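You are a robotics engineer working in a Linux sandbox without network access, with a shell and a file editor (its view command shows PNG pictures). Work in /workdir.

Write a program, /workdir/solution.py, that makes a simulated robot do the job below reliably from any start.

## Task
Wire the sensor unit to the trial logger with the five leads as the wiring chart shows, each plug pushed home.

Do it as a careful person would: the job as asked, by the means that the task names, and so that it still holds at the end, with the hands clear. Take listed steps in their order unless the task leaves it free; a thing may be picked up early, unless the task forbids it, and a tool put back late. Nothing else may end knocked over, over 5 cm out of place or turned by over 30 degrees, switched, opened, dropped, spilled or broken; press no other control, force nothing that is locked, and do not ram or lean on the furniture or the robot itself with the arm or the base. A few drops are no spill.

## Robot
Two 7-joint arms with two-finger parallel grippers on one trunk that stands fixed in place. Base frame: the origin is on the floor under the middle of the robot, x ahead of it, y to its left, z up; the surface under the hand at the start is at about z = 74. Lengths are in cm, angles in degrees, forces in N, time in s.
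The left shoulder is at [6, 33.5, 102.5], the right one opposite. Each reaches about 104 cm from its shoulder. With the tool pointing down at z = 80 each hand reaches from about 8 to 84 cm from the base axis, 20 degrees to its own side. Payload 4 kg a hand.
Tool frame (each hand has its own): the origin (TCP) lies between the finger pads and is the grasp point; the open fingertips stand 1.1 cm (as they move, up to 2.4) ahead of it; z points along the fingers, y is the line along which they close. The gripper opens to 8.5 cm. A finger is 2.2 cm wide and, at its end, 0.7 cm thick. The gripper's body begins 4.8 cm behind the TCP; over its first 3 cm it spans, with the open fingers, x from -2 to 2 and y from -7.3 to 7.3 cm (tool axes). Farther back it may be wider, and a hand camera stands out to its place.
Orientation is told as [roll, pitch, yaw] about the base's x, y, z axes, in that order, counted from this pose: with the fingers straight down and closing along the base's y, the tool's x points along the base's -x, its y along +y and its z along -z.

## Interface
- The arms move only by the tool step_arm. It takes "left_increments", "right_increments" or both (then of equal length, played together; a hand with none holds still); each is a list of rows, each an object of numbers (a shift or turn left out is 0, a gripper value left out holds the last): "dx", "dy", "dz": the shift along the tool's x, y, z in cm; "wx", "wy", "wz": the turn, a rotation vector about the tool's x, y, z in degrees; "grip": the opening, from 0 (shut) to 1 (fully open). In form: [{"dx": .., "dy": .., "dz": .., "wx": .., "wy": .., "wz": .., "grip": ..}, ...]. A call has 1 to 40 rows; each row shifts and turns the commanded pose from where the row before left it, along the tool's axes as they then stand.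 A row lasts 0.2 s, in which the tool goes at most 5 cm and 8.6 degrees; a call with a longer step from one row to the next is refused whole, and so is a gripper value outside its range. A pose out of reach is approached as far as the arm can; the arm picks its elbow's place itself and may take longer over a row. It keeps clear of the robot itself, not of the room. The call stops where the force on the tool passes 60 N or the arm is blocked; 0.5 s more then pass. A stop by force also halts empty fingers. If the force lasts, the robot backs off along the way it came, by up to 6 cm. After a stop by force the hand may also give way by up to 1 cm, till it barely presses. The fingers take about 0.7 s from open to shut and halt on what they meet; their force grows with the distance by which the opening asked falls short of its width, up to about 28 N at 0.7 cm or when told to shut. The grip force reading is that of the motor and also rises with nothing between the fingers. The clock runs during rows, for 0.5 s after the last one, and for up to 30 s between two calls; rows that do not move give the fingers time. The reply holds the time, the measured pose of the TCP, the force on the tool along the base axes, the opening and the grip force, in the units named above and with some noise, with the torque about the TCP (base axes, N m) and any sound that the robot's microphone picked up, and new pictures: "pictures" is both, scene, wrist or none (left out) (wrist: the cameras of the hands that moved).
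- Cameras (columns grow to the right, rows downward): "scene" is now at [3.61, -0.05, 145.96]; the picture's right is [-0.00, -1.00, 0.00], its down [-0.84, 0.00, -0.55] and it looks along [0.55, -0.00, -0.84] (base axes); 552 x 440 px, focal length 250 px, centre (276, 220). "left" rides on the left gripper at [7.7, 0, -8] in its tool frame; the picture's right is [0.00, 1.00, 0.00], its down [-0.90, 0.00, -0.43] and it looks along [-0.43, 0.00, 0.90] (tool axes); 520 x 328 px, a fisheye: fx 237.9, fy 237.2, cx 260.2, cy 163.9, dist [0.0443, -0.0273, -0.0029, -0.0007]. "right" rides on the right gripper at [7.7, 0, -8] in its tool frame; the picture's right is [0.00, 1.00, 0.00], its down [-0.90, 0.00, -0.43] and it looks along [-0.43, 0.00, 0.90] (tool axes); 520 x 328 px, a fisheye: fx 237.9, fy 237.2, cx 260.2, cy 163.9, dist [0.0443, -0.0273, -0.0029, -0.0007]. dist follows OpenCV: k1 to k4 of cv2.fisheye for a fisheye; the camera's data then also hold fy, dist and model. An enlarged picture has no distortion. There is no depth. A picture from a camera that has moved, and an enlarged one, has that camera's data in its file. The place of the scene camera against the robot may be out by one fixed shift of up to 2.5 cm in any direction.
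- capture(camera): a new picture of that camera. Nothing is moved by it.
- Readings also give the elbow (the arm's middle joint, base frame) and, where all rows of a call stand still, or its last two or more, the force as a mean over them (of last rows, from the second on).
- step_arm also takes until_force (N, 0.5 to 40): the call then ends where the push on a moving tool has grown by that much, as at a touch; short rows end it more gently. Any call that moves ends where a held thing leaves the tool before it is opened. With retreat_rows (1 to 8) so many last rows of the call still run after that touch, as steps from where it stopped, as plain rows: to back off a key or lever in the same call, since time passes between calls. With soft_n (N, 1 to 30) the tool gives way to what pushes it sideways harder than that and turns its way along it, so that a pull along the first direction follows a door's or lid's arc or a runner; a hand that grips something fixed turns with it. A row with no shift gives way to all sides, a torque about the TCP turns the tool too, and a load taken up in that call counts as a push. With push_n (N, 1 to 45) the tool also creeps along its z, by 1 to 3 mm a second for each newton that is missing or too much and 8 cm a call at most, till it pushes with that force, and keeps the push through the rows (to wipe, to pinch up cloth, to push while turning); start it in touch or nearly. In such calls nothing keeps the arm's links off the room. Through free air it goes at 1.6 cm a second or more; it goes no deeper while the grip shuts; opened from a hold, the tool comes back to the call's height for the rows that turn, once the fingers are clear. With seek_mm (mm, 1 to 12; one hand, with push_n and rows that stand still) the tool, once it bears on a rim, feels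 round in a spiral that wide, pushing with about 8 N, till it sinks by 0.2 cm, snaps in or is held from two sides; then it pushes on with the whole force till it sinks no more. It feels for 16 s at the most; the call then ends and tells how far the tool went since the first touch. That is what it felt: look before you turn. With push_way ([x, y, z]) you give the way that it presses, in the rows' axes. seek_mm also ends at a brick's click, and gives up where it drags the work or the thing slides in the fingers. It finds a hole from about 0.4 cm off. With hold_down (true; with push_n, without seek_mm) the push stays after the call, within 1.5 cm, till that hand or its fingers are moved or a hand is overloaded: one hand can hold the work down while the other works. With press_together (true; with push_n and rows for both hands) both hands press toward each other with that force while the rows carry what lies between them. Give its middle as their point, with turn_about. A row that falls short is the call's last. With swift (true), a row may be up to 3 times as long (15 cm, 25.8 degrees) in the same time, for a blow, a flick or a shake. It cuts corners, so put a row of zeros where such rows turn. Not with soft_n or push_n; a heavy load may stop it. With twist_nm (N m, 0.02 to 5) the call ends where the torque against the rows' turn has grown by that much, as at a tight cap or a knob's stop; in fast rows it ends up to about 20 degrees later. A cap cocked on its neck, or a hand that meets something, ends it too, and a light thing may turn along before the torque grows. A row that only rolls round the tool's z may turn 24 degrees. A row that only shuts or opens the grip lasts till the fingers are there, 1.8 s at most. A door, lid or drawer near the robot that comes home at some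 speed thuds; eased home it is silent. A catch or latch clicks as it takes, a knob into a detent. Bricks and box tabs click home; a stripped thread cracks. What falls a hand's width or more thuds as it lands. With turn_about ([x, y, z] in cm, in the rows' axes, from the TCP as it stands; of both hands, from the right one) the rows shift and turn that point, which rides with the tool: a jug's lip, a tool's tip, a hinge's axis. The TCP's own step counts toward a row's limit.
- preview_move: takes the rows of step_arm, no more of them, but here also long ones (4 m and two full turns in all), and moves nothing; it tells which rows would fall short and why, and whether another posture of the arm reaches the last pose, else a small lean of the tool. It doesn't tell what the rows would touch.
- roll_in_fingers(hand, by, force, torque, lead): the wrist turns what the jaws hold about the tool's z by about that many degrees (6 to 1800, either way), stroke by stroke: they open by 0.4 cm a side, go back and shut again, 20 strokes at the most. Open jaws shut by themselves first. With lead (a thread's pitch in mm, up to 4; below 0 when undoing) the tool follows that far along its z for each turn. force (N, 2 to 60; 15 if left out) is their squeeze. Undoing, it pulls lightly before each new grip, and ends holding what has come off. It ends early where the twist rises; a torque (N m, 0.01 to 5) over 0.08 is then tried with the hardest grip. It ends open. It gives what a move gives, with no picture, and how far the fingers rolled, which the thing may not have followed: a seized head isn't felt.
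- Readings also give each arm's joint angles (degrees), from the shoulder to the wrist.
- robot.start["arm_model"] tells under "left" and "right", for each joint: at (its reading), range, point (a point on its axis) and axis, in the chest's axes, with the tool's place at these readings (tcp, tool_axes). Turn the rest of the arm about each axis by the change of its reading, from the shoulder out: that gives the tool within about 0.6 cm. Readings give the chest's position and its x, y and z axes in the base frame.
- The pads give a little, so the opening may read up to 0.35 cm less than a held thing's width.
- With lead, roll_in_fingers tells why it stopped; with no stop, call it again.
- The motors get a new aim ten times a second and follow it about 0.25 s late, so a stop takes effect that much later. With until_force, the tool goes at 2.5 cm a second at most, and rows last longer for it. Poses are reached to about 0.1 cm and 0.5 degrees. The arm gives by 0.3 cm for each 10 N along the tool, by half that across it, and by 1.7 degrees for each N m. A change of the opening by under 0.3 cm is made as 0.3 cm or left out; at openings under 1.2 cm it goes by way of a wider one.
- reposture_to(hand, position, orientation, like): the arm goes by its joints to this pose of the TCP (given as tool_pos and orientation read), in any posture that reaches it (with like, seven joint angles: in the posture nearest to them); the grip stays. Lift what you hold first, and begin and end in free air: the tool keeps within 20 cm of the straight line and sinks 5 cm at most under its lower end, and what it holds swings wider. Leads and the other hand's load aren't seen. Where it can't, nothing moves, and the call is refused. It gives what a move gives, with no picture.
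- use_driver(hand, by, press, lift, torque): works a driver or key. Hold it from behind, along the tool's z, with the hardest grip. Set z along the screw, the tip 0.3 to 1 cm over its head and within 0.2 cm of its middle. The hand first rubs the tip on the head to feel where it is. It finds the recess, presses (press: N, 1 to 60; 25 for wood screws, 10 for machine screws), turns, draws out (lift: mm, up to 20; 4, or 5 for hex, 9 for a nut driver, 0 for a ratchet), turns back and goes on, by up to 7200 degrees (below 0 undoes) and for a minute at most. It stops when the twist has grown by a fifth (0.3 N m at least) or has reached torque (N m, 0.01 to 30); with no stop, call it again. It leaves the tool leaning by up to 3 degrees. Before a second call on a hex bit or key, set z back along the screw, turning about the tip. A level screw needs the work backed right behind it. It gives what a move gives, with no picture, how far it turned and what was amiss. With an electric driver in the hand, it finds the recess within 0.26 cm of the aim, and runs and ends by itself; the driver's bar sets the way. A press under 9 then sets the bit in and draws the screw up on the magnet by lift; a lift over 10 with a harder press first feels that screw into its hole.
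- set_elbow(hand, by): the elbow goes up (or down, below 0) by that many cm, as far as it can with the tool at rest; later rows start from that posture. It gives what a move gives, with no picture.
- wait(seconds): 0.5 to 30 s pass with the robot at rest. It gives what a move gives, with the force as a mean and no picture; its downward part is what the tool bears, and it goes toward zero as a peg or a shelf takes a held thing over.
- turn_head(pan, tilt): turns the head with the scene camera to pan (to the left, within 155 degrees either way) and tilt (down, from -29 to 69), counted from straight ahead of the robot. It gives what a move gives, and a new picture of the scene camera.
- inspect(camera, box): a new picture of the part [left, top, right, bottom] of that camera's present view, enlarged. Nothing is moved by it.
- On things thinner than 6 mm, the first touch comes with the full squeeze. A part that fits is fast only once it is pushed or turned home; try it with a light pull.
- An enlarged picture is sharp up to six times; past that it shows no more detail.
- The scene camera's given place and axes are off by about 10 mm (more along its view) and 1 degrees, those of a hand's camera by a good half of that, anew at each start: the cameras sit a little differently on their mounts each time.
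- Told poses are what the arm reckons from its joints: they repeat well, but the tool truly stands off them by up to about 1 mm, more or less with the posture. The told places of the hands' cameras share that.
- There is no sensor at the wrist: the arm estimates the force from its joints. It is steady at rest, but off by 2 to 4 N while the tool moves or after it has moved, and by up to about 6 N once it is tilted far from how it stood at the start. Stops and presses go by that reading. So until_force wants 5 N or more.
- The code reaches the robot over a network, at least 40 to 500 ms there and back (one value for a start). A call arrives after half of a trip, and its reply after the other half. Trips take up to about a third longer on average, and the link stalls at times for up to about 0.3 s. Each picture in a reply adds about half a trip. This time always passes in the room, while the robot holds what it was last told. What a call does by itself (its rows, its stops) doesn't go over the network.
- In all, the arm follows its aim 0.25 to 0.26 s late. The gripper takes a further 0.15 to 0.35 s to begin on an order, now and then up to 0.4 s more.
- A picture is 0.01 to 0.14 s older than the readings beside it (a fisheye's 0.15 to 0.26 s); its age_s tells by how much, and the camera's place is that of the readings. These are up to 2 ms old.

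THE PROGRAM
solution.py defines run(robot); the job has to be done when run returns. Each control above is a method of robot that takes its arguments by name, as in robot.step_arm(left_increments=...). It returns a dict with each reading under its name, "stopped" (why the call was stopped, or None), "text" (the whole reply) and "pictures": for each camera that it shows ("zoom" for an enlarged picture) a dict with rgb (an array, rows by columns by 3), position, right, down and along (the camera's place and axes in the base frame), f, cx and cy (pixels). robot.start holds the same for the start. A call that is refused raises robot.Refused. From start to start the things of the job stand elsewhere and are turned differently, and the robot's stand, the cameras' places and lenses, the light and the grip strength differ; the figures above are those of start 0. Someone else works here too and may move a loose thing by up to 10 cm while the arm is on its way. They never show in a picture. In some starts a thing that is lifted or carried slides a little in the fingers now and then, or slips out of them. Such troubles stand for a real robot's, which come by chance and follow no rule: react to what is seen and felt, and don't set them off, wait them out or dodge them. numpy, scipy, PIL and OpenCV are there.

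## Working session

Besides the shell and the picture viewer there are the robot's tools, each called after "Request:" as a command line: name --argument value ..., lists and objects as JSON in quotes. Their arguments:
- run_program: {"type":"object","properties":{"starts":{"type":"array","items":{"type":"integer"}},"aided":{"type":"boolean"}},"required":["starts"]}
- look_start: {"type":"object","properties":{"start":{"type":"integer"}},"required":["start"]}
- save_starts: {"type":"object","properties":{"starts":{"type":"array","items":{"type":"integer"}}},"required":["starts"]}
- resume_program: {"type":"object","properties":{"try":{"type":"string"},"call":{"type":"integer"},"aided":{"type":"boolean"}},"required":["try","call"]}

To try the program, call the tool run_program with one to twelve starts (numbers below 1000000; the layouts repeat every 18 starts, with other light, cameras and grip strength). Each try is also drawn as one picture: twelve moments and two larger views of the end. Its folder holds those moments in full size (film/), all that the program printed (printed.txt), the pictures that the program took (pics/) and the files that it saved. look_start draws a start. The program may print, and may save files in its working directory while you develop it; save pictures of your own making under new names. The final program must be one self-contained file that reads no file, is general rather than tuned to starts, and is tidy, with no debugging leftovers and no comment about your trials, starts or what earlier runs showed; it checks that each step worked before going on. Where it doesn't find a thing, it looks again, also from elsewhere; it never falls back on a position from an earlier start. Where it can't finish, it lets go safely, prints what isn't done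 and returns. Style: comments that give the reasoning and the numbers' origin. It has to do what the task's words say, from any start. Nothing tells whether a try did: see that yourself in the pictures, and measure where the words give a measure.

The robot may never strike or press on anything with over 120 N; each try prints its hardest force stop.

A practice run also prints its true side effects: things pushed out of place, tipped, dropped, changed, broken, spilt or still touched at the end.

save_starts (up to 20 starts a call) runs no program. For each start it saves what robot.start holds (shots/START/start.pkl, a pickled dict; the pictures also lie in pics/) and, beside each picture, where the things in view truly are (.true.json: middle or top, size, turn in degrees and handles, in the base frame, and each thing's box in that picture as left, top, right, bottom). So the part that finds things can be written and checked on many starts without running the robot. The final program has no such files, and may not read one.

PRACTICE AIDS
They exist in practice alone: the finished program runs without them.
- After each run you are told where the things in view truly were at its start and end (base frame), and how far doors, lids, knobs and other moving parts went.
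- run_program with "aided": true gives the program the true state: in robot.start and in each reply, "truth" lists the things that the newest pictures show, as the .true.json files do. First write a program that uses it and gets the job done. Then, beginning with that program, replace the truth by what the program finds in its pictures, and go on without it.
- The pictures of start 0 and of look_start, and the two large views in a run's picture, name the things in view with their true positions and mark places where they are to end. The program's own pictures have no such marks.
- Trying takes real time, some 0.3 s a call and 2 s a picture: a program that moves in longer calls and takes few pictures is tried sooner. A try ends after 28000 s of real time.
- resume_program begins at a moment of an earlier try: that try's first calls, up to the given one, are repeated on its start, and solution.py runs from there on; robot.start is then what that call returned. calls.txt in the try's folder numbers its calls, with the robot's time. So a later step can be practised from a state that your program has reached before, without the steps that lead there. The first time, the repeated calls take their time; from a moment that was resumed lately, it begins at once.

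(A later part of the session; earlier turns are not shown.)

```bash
            self.leave_socket(arm, held, which, settings)

    def unplug(self, colour, which, places):
        """Draws a plug out again and lays it at the first of the places that the arm can reach."""
        arm, held, settings = self.reach_socket(colour, which)
        for place in places:
            drop = pose_holding(held, place)
            route = self.fits(drop, opening_for(held)) and self.route_to(arm, way_down(drop))[1]
            if route:
                break
        else:
            raise Trouble(f"there is no place to lay the {colour} plug")
        seated = upright_pose(held, self.socket(colour, which) - PIN_LENGTH * UP, settings[0])
        try:
            arm.go(drawn_back(seated, 5), seated, stride=1.5)
            arm.grip(0)
            self.check_grip(arm, held)
            arm.go(shifted(seated, (PIN_LENGTH + 1.5) * UP), stride=0.5)
            del self.plugged[colour, which]
        except Trouble:
            arm.grip(RELEASE_OPENING)
            raise
        finally:
            self.leave_socket(arm, held, which, settings)
        self.lay_down(arm, route, drop)

    # --- Shifting things on the table ----------------------------------------------------------
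    def plan_shift(self, plug, goal):
        """The best way to move a plug to `goal` as (cost, arm, hold, route), or None."""
        for holds in shifting_holds(plug.colour):
            plans = []
            for held in holds:
                grasp = pose_holding(held, plug)
                way = way_down(grasp) + way_across(grasp, pose_holding(held, goal))
                if all(self.fits(pose, opening_for(held), 0.05)
                       for a, b in itertools.pairwise(way) for pose in between(a, b, 2, 15)):
                    for arm in self.arms:
                        cost, route = self.route_to(arm, way + [shifted(way[-1], 11 * UP)])
                        if route:
                            plans.append((cost, arm, held, route))
            if plans:
                return min(plans, key=first)
        return None

    def shift(self, plug, goal, plan):
        """It stops at 8 N: a cord that has caught on a box would turn it at about that pull."""
        _, arm, held, route = plan
        grasp = self.take(arm, route, held, plug)
        arm.move(*way_across(grasp, pose_holding(held, goal)), stride=1.5, until_force=8)
        arm.move(np.r_[arm.pose[:2], grasp[2] + 0.1, arm.pose[3:]], stride=1.0, until_force=8)

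    def move_both(self, shifts, count):
        """Shifts each hand by its own vector, both together, in so many rows."""
        reply = self.robot.step_arm(**{
            f"{arm.hand}_increments": [dict(zip(("dx", "dy", "dz"), (shift @ arm.axes / count).tolist()))] * count
            for arm, shift in zip(self.arms, shifts)})
        for arm in self.arms:
            arm.reply = reply

    def carry_box(self, which, goal):
        """The box is wider than a hand opens, so both hands clamp it between their fingertips, lift
        it over the cord and set it down with its middle at `goal`. The hand on the box's own side
        of the bench reaches behind it."""
        box = self.boxes[which]
        back, turn = heading(box.yaw + 90), box.yaw - 90
        sides = [1, -1] if which == 0 else [-1, 1]
        for arm, side in sorted(zip(self.arms, sides), key=lambda pair: -pair[1]):
            # The fingers end 0.5 cm short of FINGER_END when they are 6 cm apart.
            corner = [side * FINGER_HALF_WIDTH, 0, FINGER_END - 0.5]
            touches = [pose_with(corner, box.point(0, side * (BOX_HALF_WIDTH + 0.6), -2), turn, side * lean)
                       for lean in (15, 22)]
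            _, route, touch = min(((*self.route_to(arm, [shifted(t, 11 * UP), t, shifted(t, goal - box.middle)]), t)
                                   for t in touches), key=first)
            if not route:
                raise Trouble(f"the {arm.hand} hand does not reach the box")
            arm.grip(6.0)
            arm.swing(route, shifted(touch, 11 * UP))
            arm.go(touch, stride=1.0, until_force=10)
        outward = np.outer(sides, back)
        idle = np.array([arm.read("contact_force") for arm in self.arms])
        # The box weighs about 25 N and the fingers' friction is 0.6; each arm gives by 0.06 cm a newton.
        squeezed, force = 0.0, -10.0
        while force < 32 and squeezed < 4.5:
            step = 0.04 * (38 - force)
            self.move_both(-step * outward, 8)
            squeezed += step
            force = np.mean([(arm.read("contact_force") - rest) @ way for arm, rest, way in zip(self.arms, idle, outward)])
        if force > 25:
            for shift in (2.2 * UP, goal - box.middle + 1.5 * back, -1.5 * back, -2.2 * UP):
                self.move_both([shift, shift], 10)
            self.boxes[which] = box.moved(goal, box.yaw)
        self.move_both((squeezed + 0.5) * outward, 10)
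        self.move_both([11 * UP] * 2, 6)
E
cat > src/p9_job.py <<'E'


# ---------------------------------------------------------------------------
# The order of work
# ---------------------------------------------------------------------------
class Job(Hands):
    def __init__(self, robot):
        super().__init__(robot)
        self.attempts = Counter()
        self.field = None                          # the places at which plugs may be laid
        self.stands = {}                           # box index: where it stood before it was first lifted

    # --- Finding room for a plug ---------------------------------------------------------------
    def mark_field(self):
        """The leads lie on the table, so it reaches at least as far as they do."""
        plugs = np.array([plug.middle for colour in COLOURS for plug in self.table.plugs(colour)[:2]] + [self.middle])
        (near, right, _), (_, left, _) = plugs.min(0), plugs.max(0)
        self.field = corners_of(np.arange(near + 3, self.middle[0] - BOX_HALF_WIDTH, 1.5),
                                np.arange(right - 3, left + 3, 1.5), [self.height + BARREL_RADIUS])

    def has_room(self, plug, spare):
        held = leaning_hold(plug.colour, 50.0)
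        return self.fits(pose_holding(held, plug), opening_for(held) + 2 * spare)

    def is_crowded(self, plug):
        return self.table.crowding(plug) > 0.08    # cm^2, which is 0.2 cm of a cord

    def hindrance(self, plug, socket):
        """A cost for how a lead's second plug will fare while the first goes to that socket. The cord
        turns it away from the socket and drags it nearer, perhaps against a box."""
        away = (plug.middle - socket) * [1, 1, 0]
        drag = max(0, np.linalg.norm(away) - SLACK_REACH)
        left = Plug(plug.colour, plug.middle - drag * unit(away), unit(away) + (0.3 if drag else 1) * plug.axis)
        snags = self.gap(np.linspace(plug.middle, left.at(-3), 6)).min() < 2.5
        return drag / 2 + 40 * (not self.has_room(left, 1)) + 100 * snags

    def clear_places(self, colour, anchor, nearest, farthest, cost_of):
        """The best places for a plug, well apart, that leave room for the fingers. The cord comes
        from `anchor`; it is stiff, so it has to stay nearly in line or it would turn the plug back."""
        room, places, kept = self.table.room(colour), [], []
        for middle, bend in itertools.product(self.field, (-24, -12, 0, 12, 24)):
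            if nearest < level_distance(middle, anchor) < farthest:
                place = Plug(colour, middle, heading(azimuth_of(middle - anchor) + bend))
                short = np.maximum(0, [3.5, 3.5, 1.5] - self.table.along(room, place.at([-2, 0, 3.5])))
                if short[:2].max() < 1.3 and self.gap(place.at([-2, TIP])).min() > 4:
                    places.append((0.3 * abs(bend) + 6 * short.sum() + cost_of(place), place))
        for cost, place in sorted(places, key=first):
            if cost < np.inf and len(kept) < 14 and all(level_distance(place.at(3), other.at(3)) > 3 for other in kept):
                kept.append(place)
        return kept

    def try_shift(self, plug, places):
        """Moves a plug to the first of the places to which a hand can bring it."""
        for place in places:
            plan = self.plan_shift(plug, place)
            if plan:
                self.shift(plug, place, plan)
                return True
        return False

    # --- Things to do with a lead; each returns whether it was possible -------------------------
    def tether(self, lead, which):
        """Where the cord of the plug for that box comes from."""
        other = lead.plugs.get(1 - which)
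        return other.middle if other else self.socket(lead.colour, 1 - which) + 5 * UP

    def try_plugging(self, lead, which, plan):
        self.plug_in(lead.plugs[which], which, plan)
        return True

    def try_laying_anew(self, lead, which):
        """Moves a plug to a near place from which it can well be plugged in."""
        plug, anchor, socket = lead.plugs[which], self.tether(lead, which), self.socket(lead.colour, 1 - which)
        both = len(lead.plugs) == 2
        # A cord on the table is not shortened, as it would buckle toward the boxes.
        reach = ((min(level_distance(plug.middle, anchor), LEAD_LENGTH - 2) - 1, LEAD_LENGTH + 3) if both
                 else (SLACK_REACH - 12, SLACK_REACH + 1))

        def cost_of(place):
            distance = level_distance(place.middle, plug.middle)
            if not 3 < distance < 30 or not self.has_room(place, 2):
                return np.inf
            # The arms take best what points sideways.
            return (distance + 0.1 * abs(abs(azimuth_of(place.axis)) - 90)
                    + (self.hindrance(place, socket) / 2 if both else 0.5 * max(0, 28 - level_distance(place.middle, anchor))))

        ways = {}
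        plans = ((self.plan_plugging(place, which, anchor, ways, (50.0, 60.0)), place)
                 for place in self.clear_places(lead.colour, anchor, *reach, cost_of))
        return self.try_shift(plug, (place for rank, (plan, place) in enumerate(plans)
                                     if plan and plan.cost < HANDY - 35 + 6 * rank))

    def try_drawing(self, lead):
        """Swings the rearmost plug of a cord that runs under a box to the front, round the box's foot
        (2 cm in from its walls). The cord either comes out or is left snug against the foot."""
        box = self.boxes[lead.under]
        other, plug = sorted(lead.plugs.values(), key=lambda plug: box.local(plug.middle)[1])
        outward = np.sign(box.local(plug.middle)[0] - box.local(other.middle)[0])
        foot = box.point(outward * (BOX_HALF_LENGTH - 2), 2 - BOX_HALF_WIDTH)
        reach = max(level_distance(plug.middle, foot), 11)
        if box.distance(other.middle) > 7:         # then it can be dragged a little, to take up the slack
            reach = max(reach, LEAD_LENGTH + 1 - level_distance(other.middle, foot))

        def cost_of(place):
            right, back, _ = box.local(place.middle) - box.local(foot)
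            return abs(np.degrees(np.arctan2(-back, outward * right)) - 35) / 2 if back < -6 else np.inf

        return self.try_shift(plug, self.clear_places(lead.colour, foot, reach - 0.5, reach + 1.5, cost_of))

    def try_lifting(self, lead):
        box = self.stands.setdefault(lead.under, self.boxes[lead.under])
        self.carry_box(lead.under, box.point(0, SET_BACK))
        return True

    def try_searching(self, _):
        self.look_closer()
        return True

    def try_dragging(self, lead, which):
        """Draws a lead along by 15 cm or more, to bring its other plug out into view."""
        plug = lead.plugs[which]
        return self.try_shift(plug, self.clear_places(lead.colour, plug.at(-20), 35, 45, lambda place: -self.gap(place.middle)))

    def try_unplugging(self, lead, which):
        """The same for a lead whose one plug is in."""
        socket = self.socket(lead.colour, which)
        self.unplug(lead.colour, which, self.clear_places(lead.colour, socket, 32, 48, lambda place: -self.gap(place.middle)))
        return True

    # --- What comes next -----------------------------------------------------------------------
    def sight_lead(self, colour):
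        """A cord under a box is freed while the boxes are still bare, and a begun lead is finished.
        Then those on top go first, so that none is dragged along, and of these the one nearest the
        robot, which makes room for laying the others anew."""
        free = [which for which in (0, 1) if (colour, which) not in self.plugged]
        leftward = self.boxes[0].middle - self.boxes[1].middle
        plugs = sorted(self.loose_plugs(colour)[:len(free)], key=lambda plug: -plug.middle @ leftward)
        lateness, under = 0 if len(free) == 1 else 600, None
        if len(plugs) == 2:
            cord = self.table.trace(*plugs)
            under = None if colour in self.unpinned else self.table.pinned(cord)
            if under is None:
                self.unpinned.add(colour)
            lateness = 100 + 200 * self.table.is_covered(colour, cord) - self.gap(cord).mean() if under is None else -200
        setbacks = sum(count for (_, other, *_), count in self.attempts.items() if other == colour)
        return Lead(lateness + 80 * max(0, setbacks - 7), colour, dict(zip(free, plugs)), under)

    def options(self, lead):
        """What might be done with a lead, as (cost, action, its arguments after the lead). Each earlier
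        attempt at an action adds 30 to its cost."""
        colour, plugs = lead.colour, lead.plugs
        begun = [which for which in (0, 1) if (colour, which) in self.plugged]
        if lead.under is not None:
            behind = max(self.boxes[lead.under].local(plug.middle)[1] for plug in plugs.values()) > -BOX_HALF_WIDTH - 2
            return [(-50 if behind else 0, self.try_drawing, ()), (10, self.try_lifting, ())]
        if len(plugs) + len(begun) < 2:
            return ([(0, self.try_searching, ())] + [(10, self.try_dragging, (which,)) for which in plugs]
                    + [(10, self.try_unplugging, (which,)) for which in begun])
        options = []
        for which, plug in plugs.items():
            other = plugs.get(1 - which)
            awkward = self.is_crowded(plug) or not self.has_room(plug, 0)
            hindrance = self.hindrance(plug, self.socket(colour, 1 - which)) if other else 0
            options.append((38 - 8 * awkward - hindrance / 20, self.try_laying_anew, (which,)))
            plan = self.plan_plugging(plug, which, self.tether(lead, which), {})
            if plan:
                cost = (plan.cost / 20 + 70 * (plan.cost > HANDY) + 120 * self.is_crowded(plug)
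                        + (self.hindrance(other, self.socket(colour, which)) if other else 0))
                options.append((cost, self.try_plugging, (which, plan)))
        return options

    def advance(self, lead):
        """Does the best thing that is possible with a lead and has not failed five times."""
        options = []
        for cost, action, arguments in self.options(lead):
            key = action.__name__, lead.colour, *arguments[:1]
            if self.attempts[key] < 5:
                options.append((cost + 30 * self.attempts[key], key, action, arguments))
        for _, key, action, arguments in sorted(options, key=first):
            self.attempts[key] += 1
            if action(lead, *arguments):
                return True
        return False

    def recheck(self):
        """Later work may have tugged at a plug. The head measures them all to about 0.2 cm, and a hand
        goes to see one that is in doubt. Returns whether there was such a one."""
        for which, box in enumerate(self.boxes):
            picture = self.head.enlarge(box.corners(2))
            for colour in [colour for colour, k in self.plugged if k == which]:
                rise = measure_rise(picture, colour, self.socket(colour, which))
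                allowed = 1 if self.plugged[colour, which] else 3
                doubtful = rise is None or abs(rise) > 0.22 or not self.plugged[colour, which]
                if doubtful and self.attempts["revisit", which, colour] < allowed:
                    self.attempts["revisit", which, colour] += 1
                    self.revisit(colour, which)
                    return True
        return False

    def step(self):
        """Does one thing; returns False when nothing is left that can be done."""
        leads = [self.sight_lead(colour) for colour in COLOURS if not {(colour, 0), (colour, 1)} <= set(self.plugged)]
        return any(self.advance(lead) for lead in sorted(leads, key=first)) or self.recheck()

    def withdraw(self):
        """Lets go, and takes both arms out of the head's view; the one nearer the robot goes first."""
        for arm in sorted(self.arms, key=lambda arm: arm.pose[0]):
            if arm.read("finger_force") > 2:
                arm.grip(arm.read("width") + 1.2)
            if not arm.is_at(arm.rest_pose):
                self.rest(arm)

    def attempt(self, action, *arguments):
        """The action's result, or None if it went wrong. Either way the hands end up clear."""
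        try:
            return action(*arguments)
        except (Trouble, self.robot.Refused) as trouble:
            print(f"Setback: {trouble}.")
            return None
        finally:
            self.withdraw()

    def work(self):
        for arm in self.arms:                      # out to the side at the height at which they start
            arm.move(np.r_[arm.rest_pose[0] - 6, arm.side * 45, arm.pose[2:]])
        self.withdraw()
        # The head's picture spans 83 degrees: from the top of the chart to the table's near edge.
        for pan, tilt in ((0, 52), (0, 52), (8, 47), (-8, 56)):
            if self.chart is None:
                self.attempt(self.survey, pan, tilt)
        if self.chart is None:
            return
        self.mark_field()
        while self.attempt(self.step) is not False:
            glimpsed = self.glimpsed
            self.look()

    def report(self):
        if self.chart is None:
            print("Not done: the boxes and the wiring chart could not be made out, so no lead is in.")
            return
        for colour, (which, name) in itertools.product(COLOURS, enumerate(("sensor unit", "trial logger"))):
            if not self.plugged.get((colour, which)):
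                print(f"Not done: the {colour} lead is not {'home in' if (colour, which) in self.plugged else 'in'} the {name}.")


def run(robot):
    job = Job(robot)
    try:
        job.work()
    finally:
        job.report()
E
```

```text
(no output)
```

```bash
cd /workdir && ls && wc -l src/*.py hooks.py && cat build.sh && cat src/p1_base.py
```

```text
build.sh
dev.py
e1.py
e2.py
exp_base.py
feas.py
hooks.py
iktest.py
kin.py
last.py
lib0.py
log.txt
mont.py
pic.py
pics
replay.py
runs
seq.py
shots
solution.py
src
src_old1
src_old2
st1.py
st2.py
start0
summ.py
t_b.py
t_c2.py
t_c3.py
t_cal.py
t_chart.py
t_col.py
t_hold.py
t_plan.py
t_plan2.py
t_plan3.py
t_plug.py
t_post.py
t_post2.py
t_r.py
t_ring.py
t_tab.py
t_track.py
v
   222 src/p1_base.py
   139 src/p2_box.py
   126 src/p3_plug.py
    84 src/p4_chart.py
   246 src/p5_arm.py
   112 src/p6_table.py
   330 src/p7_bench.py
   308 src/p8_hands.py
   252 src/p9_job.py
    91 hooks.py
  1910 total
#!/bin/bash
cd /workdir
cat src/p*.py > solution.py
[ "$1" = final ] || cat hooks.py "$@" >> solution.py
python3 -c "import ast;ast.parse(open('/workdir/solution.py').read())" && wc -l solution.py
import copy
import itertools
from collections import Counter, namedtuple
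from contextlib import suppress

import cv2
import numpy as np
from scipy.optimize import least_squares, linear_sum_assignment
from scipy.sparse import csr_matrix
from scipy.sparse.csgraph import dijkstra
from scipy.spatial.transform import Rotation

# ---------------------------------------------------------------------------
# The parts' sizes in cm, measured in enlarged hand-camera pictures.
# ---------------------------------------------------------------------------
TABLE_GUESS = 74.0                       # from the robot's data sheet; refined from the sockets
BOX_HALF_LENGTH, BOX_HALF_WIDTH, BOX_HEIGHT = 11.0, 5.0, 4.8
PITCH, RING_RADIUS, HOLE_RADIUS = 4.0, 1.02, 0.4
BARREL_RADIUS, BARREL_LENGTH = 0.7, 3.2
PIN_RADIUS, PIN_LENGTH, TIP_RADIUS = 0.3, 3.0, 0.15
SLEEVE_RADIUS, SLEEVE_LENGTH = 0.4, 1.0   # the black cone between barrel and cord
CORD_RADIUS, CORD_LENGTH = 0.18, 43.0
COLOURS = ("red", "blue", "yellow", "green", "white")

UP = np.array([0.0, 0.0, 1.0])
SIDE = {"left": 1, "right": -1}


class Trouble(Exception):
    """A step did not work; the caller looks again and tries anew."""


# ---------------------------------------------------------------------------
# Geometry
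# ---------------------------------------------------------------------------
def unit(v):
    v = np.asarray(v, float)
    return v / np.maximum(np.linalg.norm(v, axis=-1, keepdims=True), 1e-9)


def wrap(degrees):
    return (degrees + 180.0) % 360.0 - 180.0


def heading(azimuth, elevation=0.0):
    """Unit vector(s) at that angle from the base's x axis and above the horizontal."""
    a, e = np.broadcast_arrays(np.radians(azimuth), np.radians(elevation))
    return np.stack([np.cos(a) * np.cos(e), np.sin(a) * np.cos(e), np.sin(e)], -1)


def azimuth_of(v):
    return float(np.degrees(np.arctan2(v[1], v[0])))


def elevation_of(v):
    return float(np.degrees(np.arctan2(v[2], np.hypot(v[0], v[1]))))


def distance_to_segment(points, a, b):
    t = np.clip((points - a) @ (b - a) / max((b - a) @ (b - a), 1e-9), 0, 1)
    return np.linalg.norm(points - a - t[..., None] * (b - a), axis=-1)


# ---------------------------------------------------------------------------
# Pictures
# ---------------------------------------------------------------------------
class Picture:
    """A picture with its camera model. `mount` (3 shifts in cm, 3 turns in degrees, in the
    camera's own axes) corrects the told place of the camera."""

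    def __init__(self, data, mount):
        self.rgb = np.asarray(data["rgb"], np.float32)
        self.focal = np.array([data["f"], data.get("fy", data["f"])])
        self.centre = np.array([data["cx"], data["cy"]]) - 0.5   # told from the pixels' corner
        self.fisheye = data.get("dist")
        self.told = np.asarray(data["position"], float), unit([data["right"], data["down"], data["along"]])
        self.position, self.axes = self.corrected(mount)

    def corrected(self, mount):
        position, axes = self.told
        return position + mount[:3] @ axes, Rotation.from_rotvec(mount[3:], degrees=True).as_matrix() @ axes

    def remounted(self, mount):
        other = copy.copy(self)
        other.position, other.axes = self.corrected(mount)
        return other

    def project(self, points):
        c = (np.asarray(points) - self.position) @ self.axes.T
        if self.fisheye is None:
            return self.centre + self.focal * c[..., :2] / np.maximum(c[..., 2:], 1e-3)
        r = np.maximum(np.linalg.norm(c[..., :2], axis=-1, keepdims=True), 1e-9)
        t = np.minimum(np.arctan2(r, c[..., 2:]), 1.4)
        bent = t * (1 + sum(k * t ** (2 * i + 2) for i, k in enumerate(self.fisheye)))
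        return self.centre + self.focal * c[..., :2] * bent / r

    def rays(self, pixels):
        """Directions through the pixels of an enlarged picture."""
        return unit((pixels - self.centre) / self.focal @ self.axes[:2] + self.axes[2])

    def inside(self, pixels, margin=1.0):
        size = np.array(self.rgb.shape[1::-1])
        return np.all((pixels >= margin) & (pixels <= size - 1 - margin), -1)

    def sample(self, pixels, image=None):
        """Colours at an array of pixels of shape (rows, columns, 2)."""
        return cv2.remap(self.rgb if image is None else image, pixels.astype(np.float32), None,
                         cv2.INTER_LINEAR, borderMode=cv2.BORDER_REPLICATE)


class Plan:
    """A level grid at some height, on which pictures are redrawn true to scale. Its columns
    run along `yaw` and its rows a quarter turn to the right of that, as seen from above."""

    def __init__(self, middle, yaw, half_size, step):
        self.step, self.yaw = step, yaw
        self.directions = np.array([heading(yaw), heading(yaw - 90)])
        self.half = np.round(np.array(half_size) / step).astype(int)
        self.middle = np.array(middle, float)
        columns, rows = (np.arange(-n, n + 1) for n in self.half)
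        self.points = self.place(np.stack(np.meshgrid(columns, rows), -1) + self.half)

    def place(self, cells):
        return self.middle + (np.asarray(cells) - self.half) * self.step @ self.directions

    def cell(self, points):
        return (np.asarray(points) - self.middle) @ self.directions.T / self.step + self.half

    def draw(self, pictures):
        """The colours on the grid, and where any of the pictures shows it."""
        rgb = np.zeros(self.points.shape, np.float32)
        seen = np.zeros(self.points.shape[:2], bool)
        for picture in pictures:
            pixels = picture.project(self.points)
            new = picture.inside(pixels) & ~seen
            rgb[new] = picture.sample(pixels)[new]
            seen |= new
        return rgb, seen


def blur(image, sigma):
    return cv2.GaussianBlur(image, (0, 0), sigma)


def peak_offset(before, at, after):
    """Where the top of a parabola through three samples lies, from the middle one."""
    return np.clip(0.5 * (before - after) / np.minimum(before - 2 * at + after, -1e-9), -0.5, 0.5)


def evolve(merit, spread, members=240, generations=45):
    """The best parameters within about `spread` of zero, by differential evolution."""
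    random = np.random.default_rng(0)
    flock = random.normal(size=(members, len(spread))) * spread * np.linspace(0, 1.3, members)[:, None] ** 0.5
    scores = merit(flock)
    for _ in range(generations):
        a, b, c = flock[random.integers(members, size=(3, members))]
        leaders = flock[np.argsort(-scores)[random.integers(members // 4, size=members)]]
        trials = np.where(random.random(flock.shape) < 0.6, (a + leaders) / 2 + 0.6 * (b - c), flock)
        new = merit(trials)
        flock[new > scores] = trials[new > scores]
        scores = np.maximum(scores, new)
    return flock[scores.argmax()]


def edge_strength(picture, pixels, normals, reach, paler):
    """How sharply the colour changes along each normal, up to `reach` pixels either way."""
    line = pixels[:, None] + np.arange(-reach - 1, reach + 2)[:, None] * normals[:, None]
    beside = (normals[:, ::-1] * [1, -1])[:, None]
    profile = sum(picture.sample(line + k * beside) for k in (-1.5, -0.5, 0.5, 1.5)) / 4   # quiets the grain
    change = (profile[:, :-2] - profile[:, 2:]) / np.sqrt(profile[:, 1:-1].mean(2, keepdims=True) + 20)
    strength = np.maximum(change[..., 1:].mean(2) * 1.7, 0) if paler else np.linalg.norm(change, axis=2)
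    return cv2.GaussianBlur(strength.astype(np.float32), (5, 1), 0.9) * picture.inside(line[:, 1:-1])


def fit_outline(pictures, outline, spread, paler=False):
    """Fits a model's outline to the edges in the pictures.

    outline(parameters, eye) gives points on the outline and its direction at each; `paler`
    says that its left side is the paler one. The parameters lie within about `spread` of zero.
    Returns them and, for each picture, which of the outline's points lie on an edge.
    """
    spread = np.asarray(spread, float)
    x = np.zeros(len(spread))                      # in units of the spread
    for width in (1.0, 0.4, 0.12):
        views, slopes = [], []
        for picture in pictures:
            points, directions = outline(x * spread, picture.position)
            pixels = picture.project(points)
            normals = unit(picture.project(points + 0.01 * directions) - pixels)[:, ::-1] * [-1, 1]
            views.append((picture, pixels, normals))
            # How far each point moves across its edge as each parameter changes.
            moved = [picture.project(outline((x + d) * spread, picture.position)[0]) for d in 1e-3 * np.eye(len(x))]
            slopes.append(np.stack([((m - pixels) * normals).sum(1) / 1e-3 for m in moved], 1))
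        slope = np.vstack(slopes)
        reach = int(np.clip(2.5 * width * np.linalg.norm(slope, axis=1).max(), 6, 90))
        strength = np.vstack([edge_strength(*view, reach, paler) for view in views])
        rows = np.arange(len(strength))
        # Strong edges count little more than weak ones, or print behind would outweigh the outline.
        edges = np.zeros_like(strength)
        inner = strength[:, 1:-1]
        edges[:, 1:-1] = np.tanh(inner / 2) * ((inner >= strength[:, :-2]) & (inner > strength[:, 2:]) & (inner > 0.4))
        tolerance = max(1.2, reach / 22)
        offsets = np.arange(2 * reach + 1)
        nearness = np.exp(-0.5 * ((offsets[:, None] - offsets) / tolerance) ** 2)
        merit = (edges[:, :, None] * nearness).max(1)

        def score(steps):
            at = np.clip(np.round(steps @ slope.T).astype(int) + reach, 0, 2 * reach)
            return merit[rows, at].sum(1) - 0.5 * ((x + steps) ** 2).sum(1)

        step = evolve(score, np.full(len(x), width))
        # Polish: least squares on the nearest edges, with those that do not fit weighted down.
        for tolerance in (2.5, 2.0, 1.5, 1.5):
            expected = slope @ step + reach
            nearest = (np.exp(-0.5 * ((offsets - expected[:, None]) / tolerance) ** 2) * edges).argmax(1)
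            nearest = np.clip(nearest, 1, 2 * reach - 1)
            error = nearest + peak_offset(*(strength[rows, nearest + k] for k in (-1, 0, 1))) - expected
            weight = edges[rows, nearest] * np.maximum(0, 1 - (error / (2 * tolerance)) ** 2) ** 2
            normal = slope.T @ (slope * weight[:, None]) + np.eye(len(x))
            step = step + np.linalg.solve(normal, slope.T @ (weight * error) - x - step)
        x = x + step
    return x * spread, (weight > 0.1).reshape(len(pictures), -1)
```

```bash
cd /workdir && cat src/p7_bench.py
```

```text
# ---------------------------------------------------------------------------
# Grips
# ---------------------------------------------------------------------------
# For plugging in, a lying plug is taken with the hand leaning along it. Turned upright, it then
# hangs clear of the gripper's body, is pushed largely along the fingers and is in full view of
# the hand's camera. Other leans than the first serve where the wrist or the elbow is at its end.
LEANS = {50.0: 0, 60.0: 8, 40.0: 15}               # degrees: cost
GRIP_DEPTH = 0.55         # of the fingers' lower corner under the plug's axis: 0.15 cm over the table
GRIP_MARGIN = 1.0         # of the fingers from the barrel's front, as it slips about 0.5 cm when pushed
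PIVOT = -0.8              # from the barrel's middle to where the pads touch it in that hold
RELEASE_OPENING = 2.2     # clears both the barrel and the plugs in the next sockets
CLOSE_UP = [160, 104, 360, 304]                    # the part of a hand picture round the held plug
# Turn (to the arm's own side), lean and distance of the views from which a box is measured.
VIEWS = (90, 35, 25), (40, 30, 19), (110, 50, 19), (150, -5, 22), (185, -25, 18), (70, 15, 26), (120, 10, 19), (20, 10, 24)
HANDY = 160               # plans that cost more strain the joints, so the plug is rather laid anew
LEAD_LENGTH = CORD_LENGTH + 2 * SLEEVE_LENGTH + BARREL_LENGTH      # between the barrels' middles
SLACK_REACH = 33.0        # from a socket, over the table: what is left of a cord that arches down from it
SET_BACK = 4.0            # enough for a box's foot to pass a cord, and within the 5 cm that it may move


def leaning_hold(colour, lean):
    """The plug in the tool frame, as it is meant to be held for plugging in."""
    axis = heading(0, lean)
    ahead = GRIP_MARGIN + 2 * FINGER_HALF_WIDTH * axis[0] - BARREL_LENGTH / 2
    return Plug(colour, [-FINGER_HALF_WIDTH, 0, FINGER_END] + GRIP_DEPTH * np.cross([0, 1, 0], axis) + ahead * axis, axis)


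def shifting_holds(colour):
    """For shifting a plug it is held from straight above, with the fingertips over any cords: by
    the barrel's sides or, where a wall leaves no room for that, by its ends above pin and sleeve."""
    return ([Plug(colour, [0, 0, FINGER_END - 0.3], [sense, 0, 0]) for sense in (1, -1)],
            [Plug(colour, [-0.6, 0, FINGER_END + 0.3], [0, sense, 0]) for sense in (1, -1)])


def width_of(held):
    return BARREL_LENGTH if abs(held.axis[1]) > 0.7 else 2 * BARREL_RADIUS


def opening_for(held):
    """Before the grip: a little room on both sides, and least where the fingers stand by a wall."""
    return width_of(held) + (0.8 if abs(held.axis[0]) == 1 else 1.4)


def tilted(held, degrees):
    """The hold after the plug has turned between the pads, its tip toward the camera's side."""
    axis = Rotation.from_euler("y", degrees, degrees=True).apply(held.axis)
    return Plug(held.colour, held.at(PIVOT) - PIVOT * axis, axis)


def pose_holding(held, plug):
    """The pose in which the held plug lies level where `plug` does."""
    return pose_with(held.middle, plug.middle, azimuth_of(plug.axis) + azimuth_of(held.axis), elevation_of(held.axis))


def upright_pose(held, tip, turn):
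    """The pose in which the held plug points straight down with its tip at that place."""
    return pose_with(held.at(TIP), tip, turn, np.degrees(np.arctan2(held.axis[2], held.axis[0])) - 90)


def corner_pose(place, turn, lean):
    """The pose that brings the fingertips' corner on the camera's side to that place."""
    return pose_with([FINGER_HALF_WIDTH, 0, FINGER_END], place, turn, lean)


def drawn_back(pose, distance):
    return shifted(pose, -distance * tool_axes(*pose[3:])[:, 2])


def way_down(grasp):
    """From high over a plug, by a pose from which the camera sees it ahead of the fingers."""
    return [shifted(grasp, 13 * UP), shifted(grasp, 7 * UP - 0.06 * grasp[4] * heading(grasp[3])), grasp]


def way_across(grasp, drop):
    """Over other plugs to a new place. The hand turns late, when it is clear of any wall."""
    drop = np.r_[drop[:3], grasp[3] + wrap(drop[3] - grasp[3]), drop[4]]
    return [shifted(pose, 2 * UP) for pose in (grasp, np.r_[(grasp + drop)[:3] / 2, grasp[3:]], drop)]


def way_in(held, socket, turn, back, lean):
    """From in front of a socket to just over it, and on to where the plug is home."""
    front = upright_pose(held, socket + back * heading(turn) + 6 * UP, turn) + [0, 0, lean / 10, 0, lean]
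    return [front, upright_pose(held, socket + 0.8 * UP, turn), upright_pose(held, socket - 4 * UP, turn)]


def first(entry):
    return entry[0]


def level_distance(a, b):
    return float(np.linalg.norm((a - b)[:2]))


def travel_cost(start, goal):
    change = np.abs(goal - start)
    return 0.1 * change.max(-1) + 0.03 * change.sum(-1)


# The routes lead to the plug and on to the socket; the settings are those of way_in.
Plugging = namedtuple("Plugging", "cost arm held fetch carry settings")
# `plugs` are the loose ones that are seen, by the index of the box that each is meant for;
# `under` is the index of a box that stands over the cord.
Lead = namedtuple("Lead", "lateness colour plugs under")


# ---------------------------------------------------------------------------
# The bench and the robot's ways about it
# ---------------------------------------------------------------------------
class Bench:
    def __init__(self, robot):
        self.robot = robot
        self.arms = [Arm(robot, hand) for hand in SIDE]
        self.head = self.chart = self.table = None
        self.boxes = []                            # the sensor unit, then the logger
        self.height = TABLE_GUESS
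        self.plugged = {}                          # (colour, box index): whether it is known to be home
        self.glimpsed = []                         # plugs that only a hand's camera has shown
        self.unpinned = set()                      # colours whose cords were seen clear of the boxes

    def socket(self, colour, which):
        return self.boxes[which].socket(self.chart[colour][which])

    @property
    def middle(self):
        return (self.boxes[0].middle + self.boxes[1].middle) / 2

    # --- Moving about --------------------------------------------------------------------------
    def gap(self, points):
        """How far each point keeps from the boxes, their plugs and the chart. The chart stands
        4 cm or more behind the boxes, leans back by over 30 degrees and is under 32 cm high."""
        height = points[..., 2] - self.height
        if not self.boxes:
            return np.maximum(60 - points[..., 0], height - 32)
        right, back, up = np.moveaxis([box.local(points) for box in self.boxes], -1, 0)
        chart = np.max([BOX_HALF_WIDTH + 4 + height / 2 - back.min(0), height - 32, np.abs(right).min(0) - 32], 0)
        rows = np.max([np.abs(right) - 2 * PITCH - 1, np.abs(back) - 1, up - 7], 0)
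        return np.min([chart, *rows[list({which for _, which in self.plugged})],
                       *(box.distance(points) for box in self.boxes)], 0)

    def fits(self, pose, opening, margin=0.25):
        return self.gap(pose[:3] + hand_shape(opening) @ tool_axes(*pose[3:]).T).min() > margin

    def route(self, arm, start, goal, tether=None):
        """The cost of the best way between two postures, and the postures that lead along it. It
        goes straight or by one of many random detours, well over the table, clear of the boxes,
        the cords over them, the trunk and the other hand, and within a cord's length of `tether`."""
        middles = (start + goal) / 2 + np.random.default_rng(0).normal(size=(140, 7)) * np.linspace(0, 50, 140)[:, None]
        middles = middles[np.r_[True, np.isfinite(arm.linkage.strain(middles[1:]))]]
        paths = np.concatenate([np.linspace(start, middles, 7, axis=1), np.linspace(middles, goal, 7, axis=1)[:, 1:]], 1)
        tcp, tool, _, _ = arm.linkage.forward(paths.reshape(-1, 7))
        points = (tcp[:, None] + hand_shape(3.0, False) @ tool.transpose(0, 2, 1)).reshape(len(paths), 13, -1, 3)
        tcp = tcp.reshape(len(paths), 13, 3)
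        other = self.arms[arm is self.arms[0]]
        measures = [(points[..., 2].min(2), self.height + 12, 2), (self.gap(points).min(2), 3, 1),
                    (np.hypot(points[..., 0], points[..., 1]).min(2), 25, 2), (arm.side * tcp[..., 1], -25, 3),
                    (distance_to_segment(points, other.pose[:3], other.pose[:3] - 35 * other.axes[:, 2]).min(2), 14, 1)]
        if self.plugged:                           # the cords arch up to 20 cm over the sockets
            ends = self.boxes[0].socket(0), self.boxes[1].socket(4)
            beside = distance_to_segment(points[..., :2], ends[0][:2], ends[1][:2]) - 6
            measures.append((np.maximum(beside, points[..., 2] - ends[0][2] - 20).min(2), 0, 1.5))
        if tether is not None:
            measures.append((-np.linalg.norm(tcp - tether, axis=2), 3 - CORD_LENGTH, 1))
        # Where an end of the way itself falls short of a bound, the way may do so by a little more.
        good = np.all([values.min(1) > min(bound, values[0, [0, -1]].min() - leeway)
                       for values, bound, leeway in measures], 0)
        cost = (travel_cost(start, middles) + travel_cost(middles, goal) + 3 * (np.arange(len(paths)) > 0)
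                + 0.15 * np.linalg.norm(np.diff(tcp, axis=1), axis=2).sum(1))
        best = np.where(good, cost, np.inf).argmin()
        return (cost[best], [middles[best], goal] if best else [goal]) if good.any() else (np.inf, None)

    def route_to(self, arm, way):
        """The cost and the route to the best posture from which rows can go on along a way."""
        postures, cost = arm.linkage.postures(way)
        best = np.inf, None
        for k in np.argsort(cost + travel_cost(arm.posture, postures))[:4]:
            travel, route = self.route(arm, arm.posture, postures[k])
            if cost[k] + travel < best[0]:
                best = cost[k] + travel, route
        return best

    def rest(self, arm):
        """Up out of the cords' way and to the resting pose, if need be by way of a few rows."""
        for _ in range(5):
            if arm.pose[2] < self.height + 12:
                arm.move(np.r_[arm.pose[:2], self.height + 14, arm.pose[3:]])
            _, route = self.route(arm, arm.posture, REST_JOINTS)
            if route:
                with suppress(Trouble):
                    return arm.swing(route, arm.rest_pose)
            toward = arm.rest_pose - arm.pose
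            toward[3] = wrap(toward[3])
            arm.move(arm.pose + np.clip(toward, [-15, -15, -2, -20, -20], [15, 15, 12, 20, 20]))

    # --- Getting to know the bench -------------------------------------------------------------
    def refine_box(self, which, pictures, mount):
        """Sets a box's pose by its rings, and returns which sockets were seen free."""
        sightings = [(picture, 0, index, pixel) for picture in pictures
                     for index, pixel in sight_rings(picture, self.boxes[which])]
        if sightings:
            self.boxes[which], = solve_sightings(sightings, [self.boxes[which]], mount, np.zeros(6), [0.3, 0.3, 0.07, 1])[1]
        return {index for _, _, index, _ in sightings}

    def find_boxes(self):
        top = self.height + BOX_HEIGHT
        whole = self.head.enlarge(corners_of((40, 90), (-50, 50), (top,)))
        rows = find_rows(whole, Plan([65, 0, top], -90, (55, 30), 0.2))
        close = self.head.enlarge([box.corners(4) for _, box, _ in rows])
        rows = find_rows(close, Plan((rows[0][1].middle + rows[1][1].middle) / 2, -90, (36, 20), 0.15))
        if min(score for score, _, _ in rows) < 0.25 or rows[0][2] == rows[1][2]:
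            raise Trouble("the two boxes were not found")
        self.boxes = [box for _, box, red in sorted(rows, key=lambda row: not row[2])]
        for which in (0, 1):
            self.refine_box(which, [close], self.head.mount)
            self.boxes[which].learn_print([close])

    def calibrate_hand(self, arm, which):
        """Looks at a box's rings from several sides. That gives both the box's pose and the true
        place of the hand's camera, which is told to only about 1 cm."""
        sightings = []
        guess = box = self.boxes[which]
        for turn, lean, distance in VIEWS:
            if len(sightings) >= 19:               # four views are enough
                break
            pose = viewing_pose(box.middle, arm.side * turn, lean, distance)
            _, route = self.route_to(arm, [pose, pose])
            if not route or not self.fits(pose, 4.0, 1.5):
                continue
            arm.swing(route, pose)
            picture = arm.picture()
            # Until the camera's place is known, the box may seem nearer or farther than it is.
            seen, match = max((track_box([picture], box.moved(box.middle + rise * UP, box.yaw), 5, 4.5)
                               for rise in np.arange(-2, 2.1, 0.5)), key=lambda result: result[1])
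            new = [(picture, 0, index, pixel) for index, pixel in sight_rings(picture, seen)]
            if match > 0.4 and len(new) >= 3:
                sightings += new
                arm.mount, (box,), miss = solve_sightings(
                    sightings, [guess], np.zeros(6), [0.6, 0.6, 0.9, 0.6, 0.6, 0.6], [3, 3, 0.2, 3])
                if miss > 0.6:
                    raise Trouble("a box moved while it was measured")
        if len(sightings) < 13:
            raise Trouble(f"the {arm.hand} hand saw too little of the sockets")
        self.boxes[which] = box

    def calibrate_head(self):
        """Sets the head camera's place by the measured rings; returns the labels' shapes."""
        pictures = [self.head.enlarge(box.corners(2)) for box in self.boxes]
        sightings = [(picture, which, index, pixel) for which, picture in enumerate(pictures)
                     for index, pixel in sight_rings(picture, track_box([picture], self.boxes[which], 5, 4.5)[0])]
        if len(sightings) < 7:
            raise Trouble("the head saw too little of the sockets")
        mount, boxes, miss = solve_sightings(sightings, self.boxes, np.zeros(6), [1.5, 1.5, 2, 1, 1, 1], [0.08] * 3 + [0.2])
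        if miss > 1 or max(np.linalg.norm(new.middle - old.middle) for new, old in zip(boxes, self.boxes)) > 0.5:
            raise Trouble("a box moved while it was measured")
        self.head.mount = mount
        for picture, box in zip(pictures, self.boxes):
            box.learn_print([picture.remounted(mount)])
        return [read_labels([picture.remounted(mount)], box) for picture, box in zip(pictures, self.boxes)]

    def study_chart(self, labels):
        wide = self.head.enlarge(self.middle + corners_of((5, 30), (-40, 40), (0, 30)))
        swatches = np.array(list(find_swatches(wide, self.table.colour, self.boxes).values()))
        # The words reach 0.8 swatch widths to the sides, and the white row may lie above or below.
        low, high = swatches.min((0, 1)), swatches.max((0, 1))
        margin = (high - low) * [0.9, 0.4]
        close = self.head.enlarge(wide.position + wide.rays(np.array([low - margin, high + margin])) * 100)
        self.chart = read_chart(close, find_swatches(close, self.table.colour, self.boxes), labels)

    def survey(self, pan, tilt):
        self.head, self.boxes = Head(self.robot, pan, tilt), []
        self.find_boxes()
        for which, arm in enumerate(self.arms):
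            arm.grip(FULL_OPENING)
            self.calibrate_hand(arm, which)
            self.rest(arm)
        # A box may stand on a cord, so one height alone does not tell the table's.
        self.height = float(np.median([box.middle[2] - BOX_HEIGHT for box in self.boxes] + [TABLE_GUESS]))
        labels = self.calibrate_head()
        self.look()
        self.study_chart(labels)

    def table_from(self, pictures, plan):
        return Table(pictures, plan, self.boxes, [self.socket(*end) for end in self.plugged])

    def table_plan(self):
        """From 14 cm behind the sockets to past the table's edge, some 40 cm before them."""
        return Plan([self.middle[0] - 15, self.middle[1], self.height + BARREL_RADIUS], -90, (56, 29), 0.125)

    def look(self):
        """With both arms at rest: the boxes and the table anew, as anything may have been moved."""
        self.glimpsed = []
        plan = self.table_plan()
        pictures = [self.head.enlarge(plan.middle + corners_of((-27, 29), (y - 18, y + 18), [0])) for y in (0, 34, -34)]
        for which, box in enumerate(self.boxes):
            seen, match = follow_box(pictures, box)
            if match > 0.35 and (level_distance(seen.middle, box.middle) > 0.6 or abs(seen.yaw - box.yaw) > 3):
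                self.boxes[which] = seen
                self.unpinned.clear()
        self.table = self.table_from(pictures, plan)

    def look_closer(self):
        """The hands look down from beside the boxes, which shows what these hide from the head."""
        for arm, box in zip(self.arms, self.boxes):
            poses = [viewing_pose(box.point(-14 * arm.side, -6), arm.side * turn, lean, 42)
                     for turn, lean in ((90, 20), (130, 10), (50, 25))]
            _, route, pose = min(((*self.route_to(arm, [pose, pose]), pose) for pose in poses), key=first)
            if route:
                arm.grip(FULL_OPENING)
                arm.swing(route, pose)
                table = self.table_from([arm.picture()], self.table_plan())
                self.glimpsed += [plug for colour in COLOURS for plug in table.plugs(colour)]
                self.rest(arm)

    def loose_plugs(self, colour):
        plugs = self.table.plugs(colour)
        for plug in self.glimpsed:
            if plug.colour == colour and all(level_distance(plug.middle, other.middle) > 4 for other in plugs):
                plugs.append(plug)
        return plugs

    def sight_box(self, arm, which):
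        """Sets a box's pose from the hand before it, and returns the picture."""
        picture = arm.picture()
        seen, match = follow_box([picture], self.boxes[which])
        if match < 0.35:                           # a top full of plugs still matches by 0.5
            raise Trouble("the box is not where it was")
        self.boxes[which] = seen
        self.refine_box(which, [picture], arm.mount)
        return picture
```

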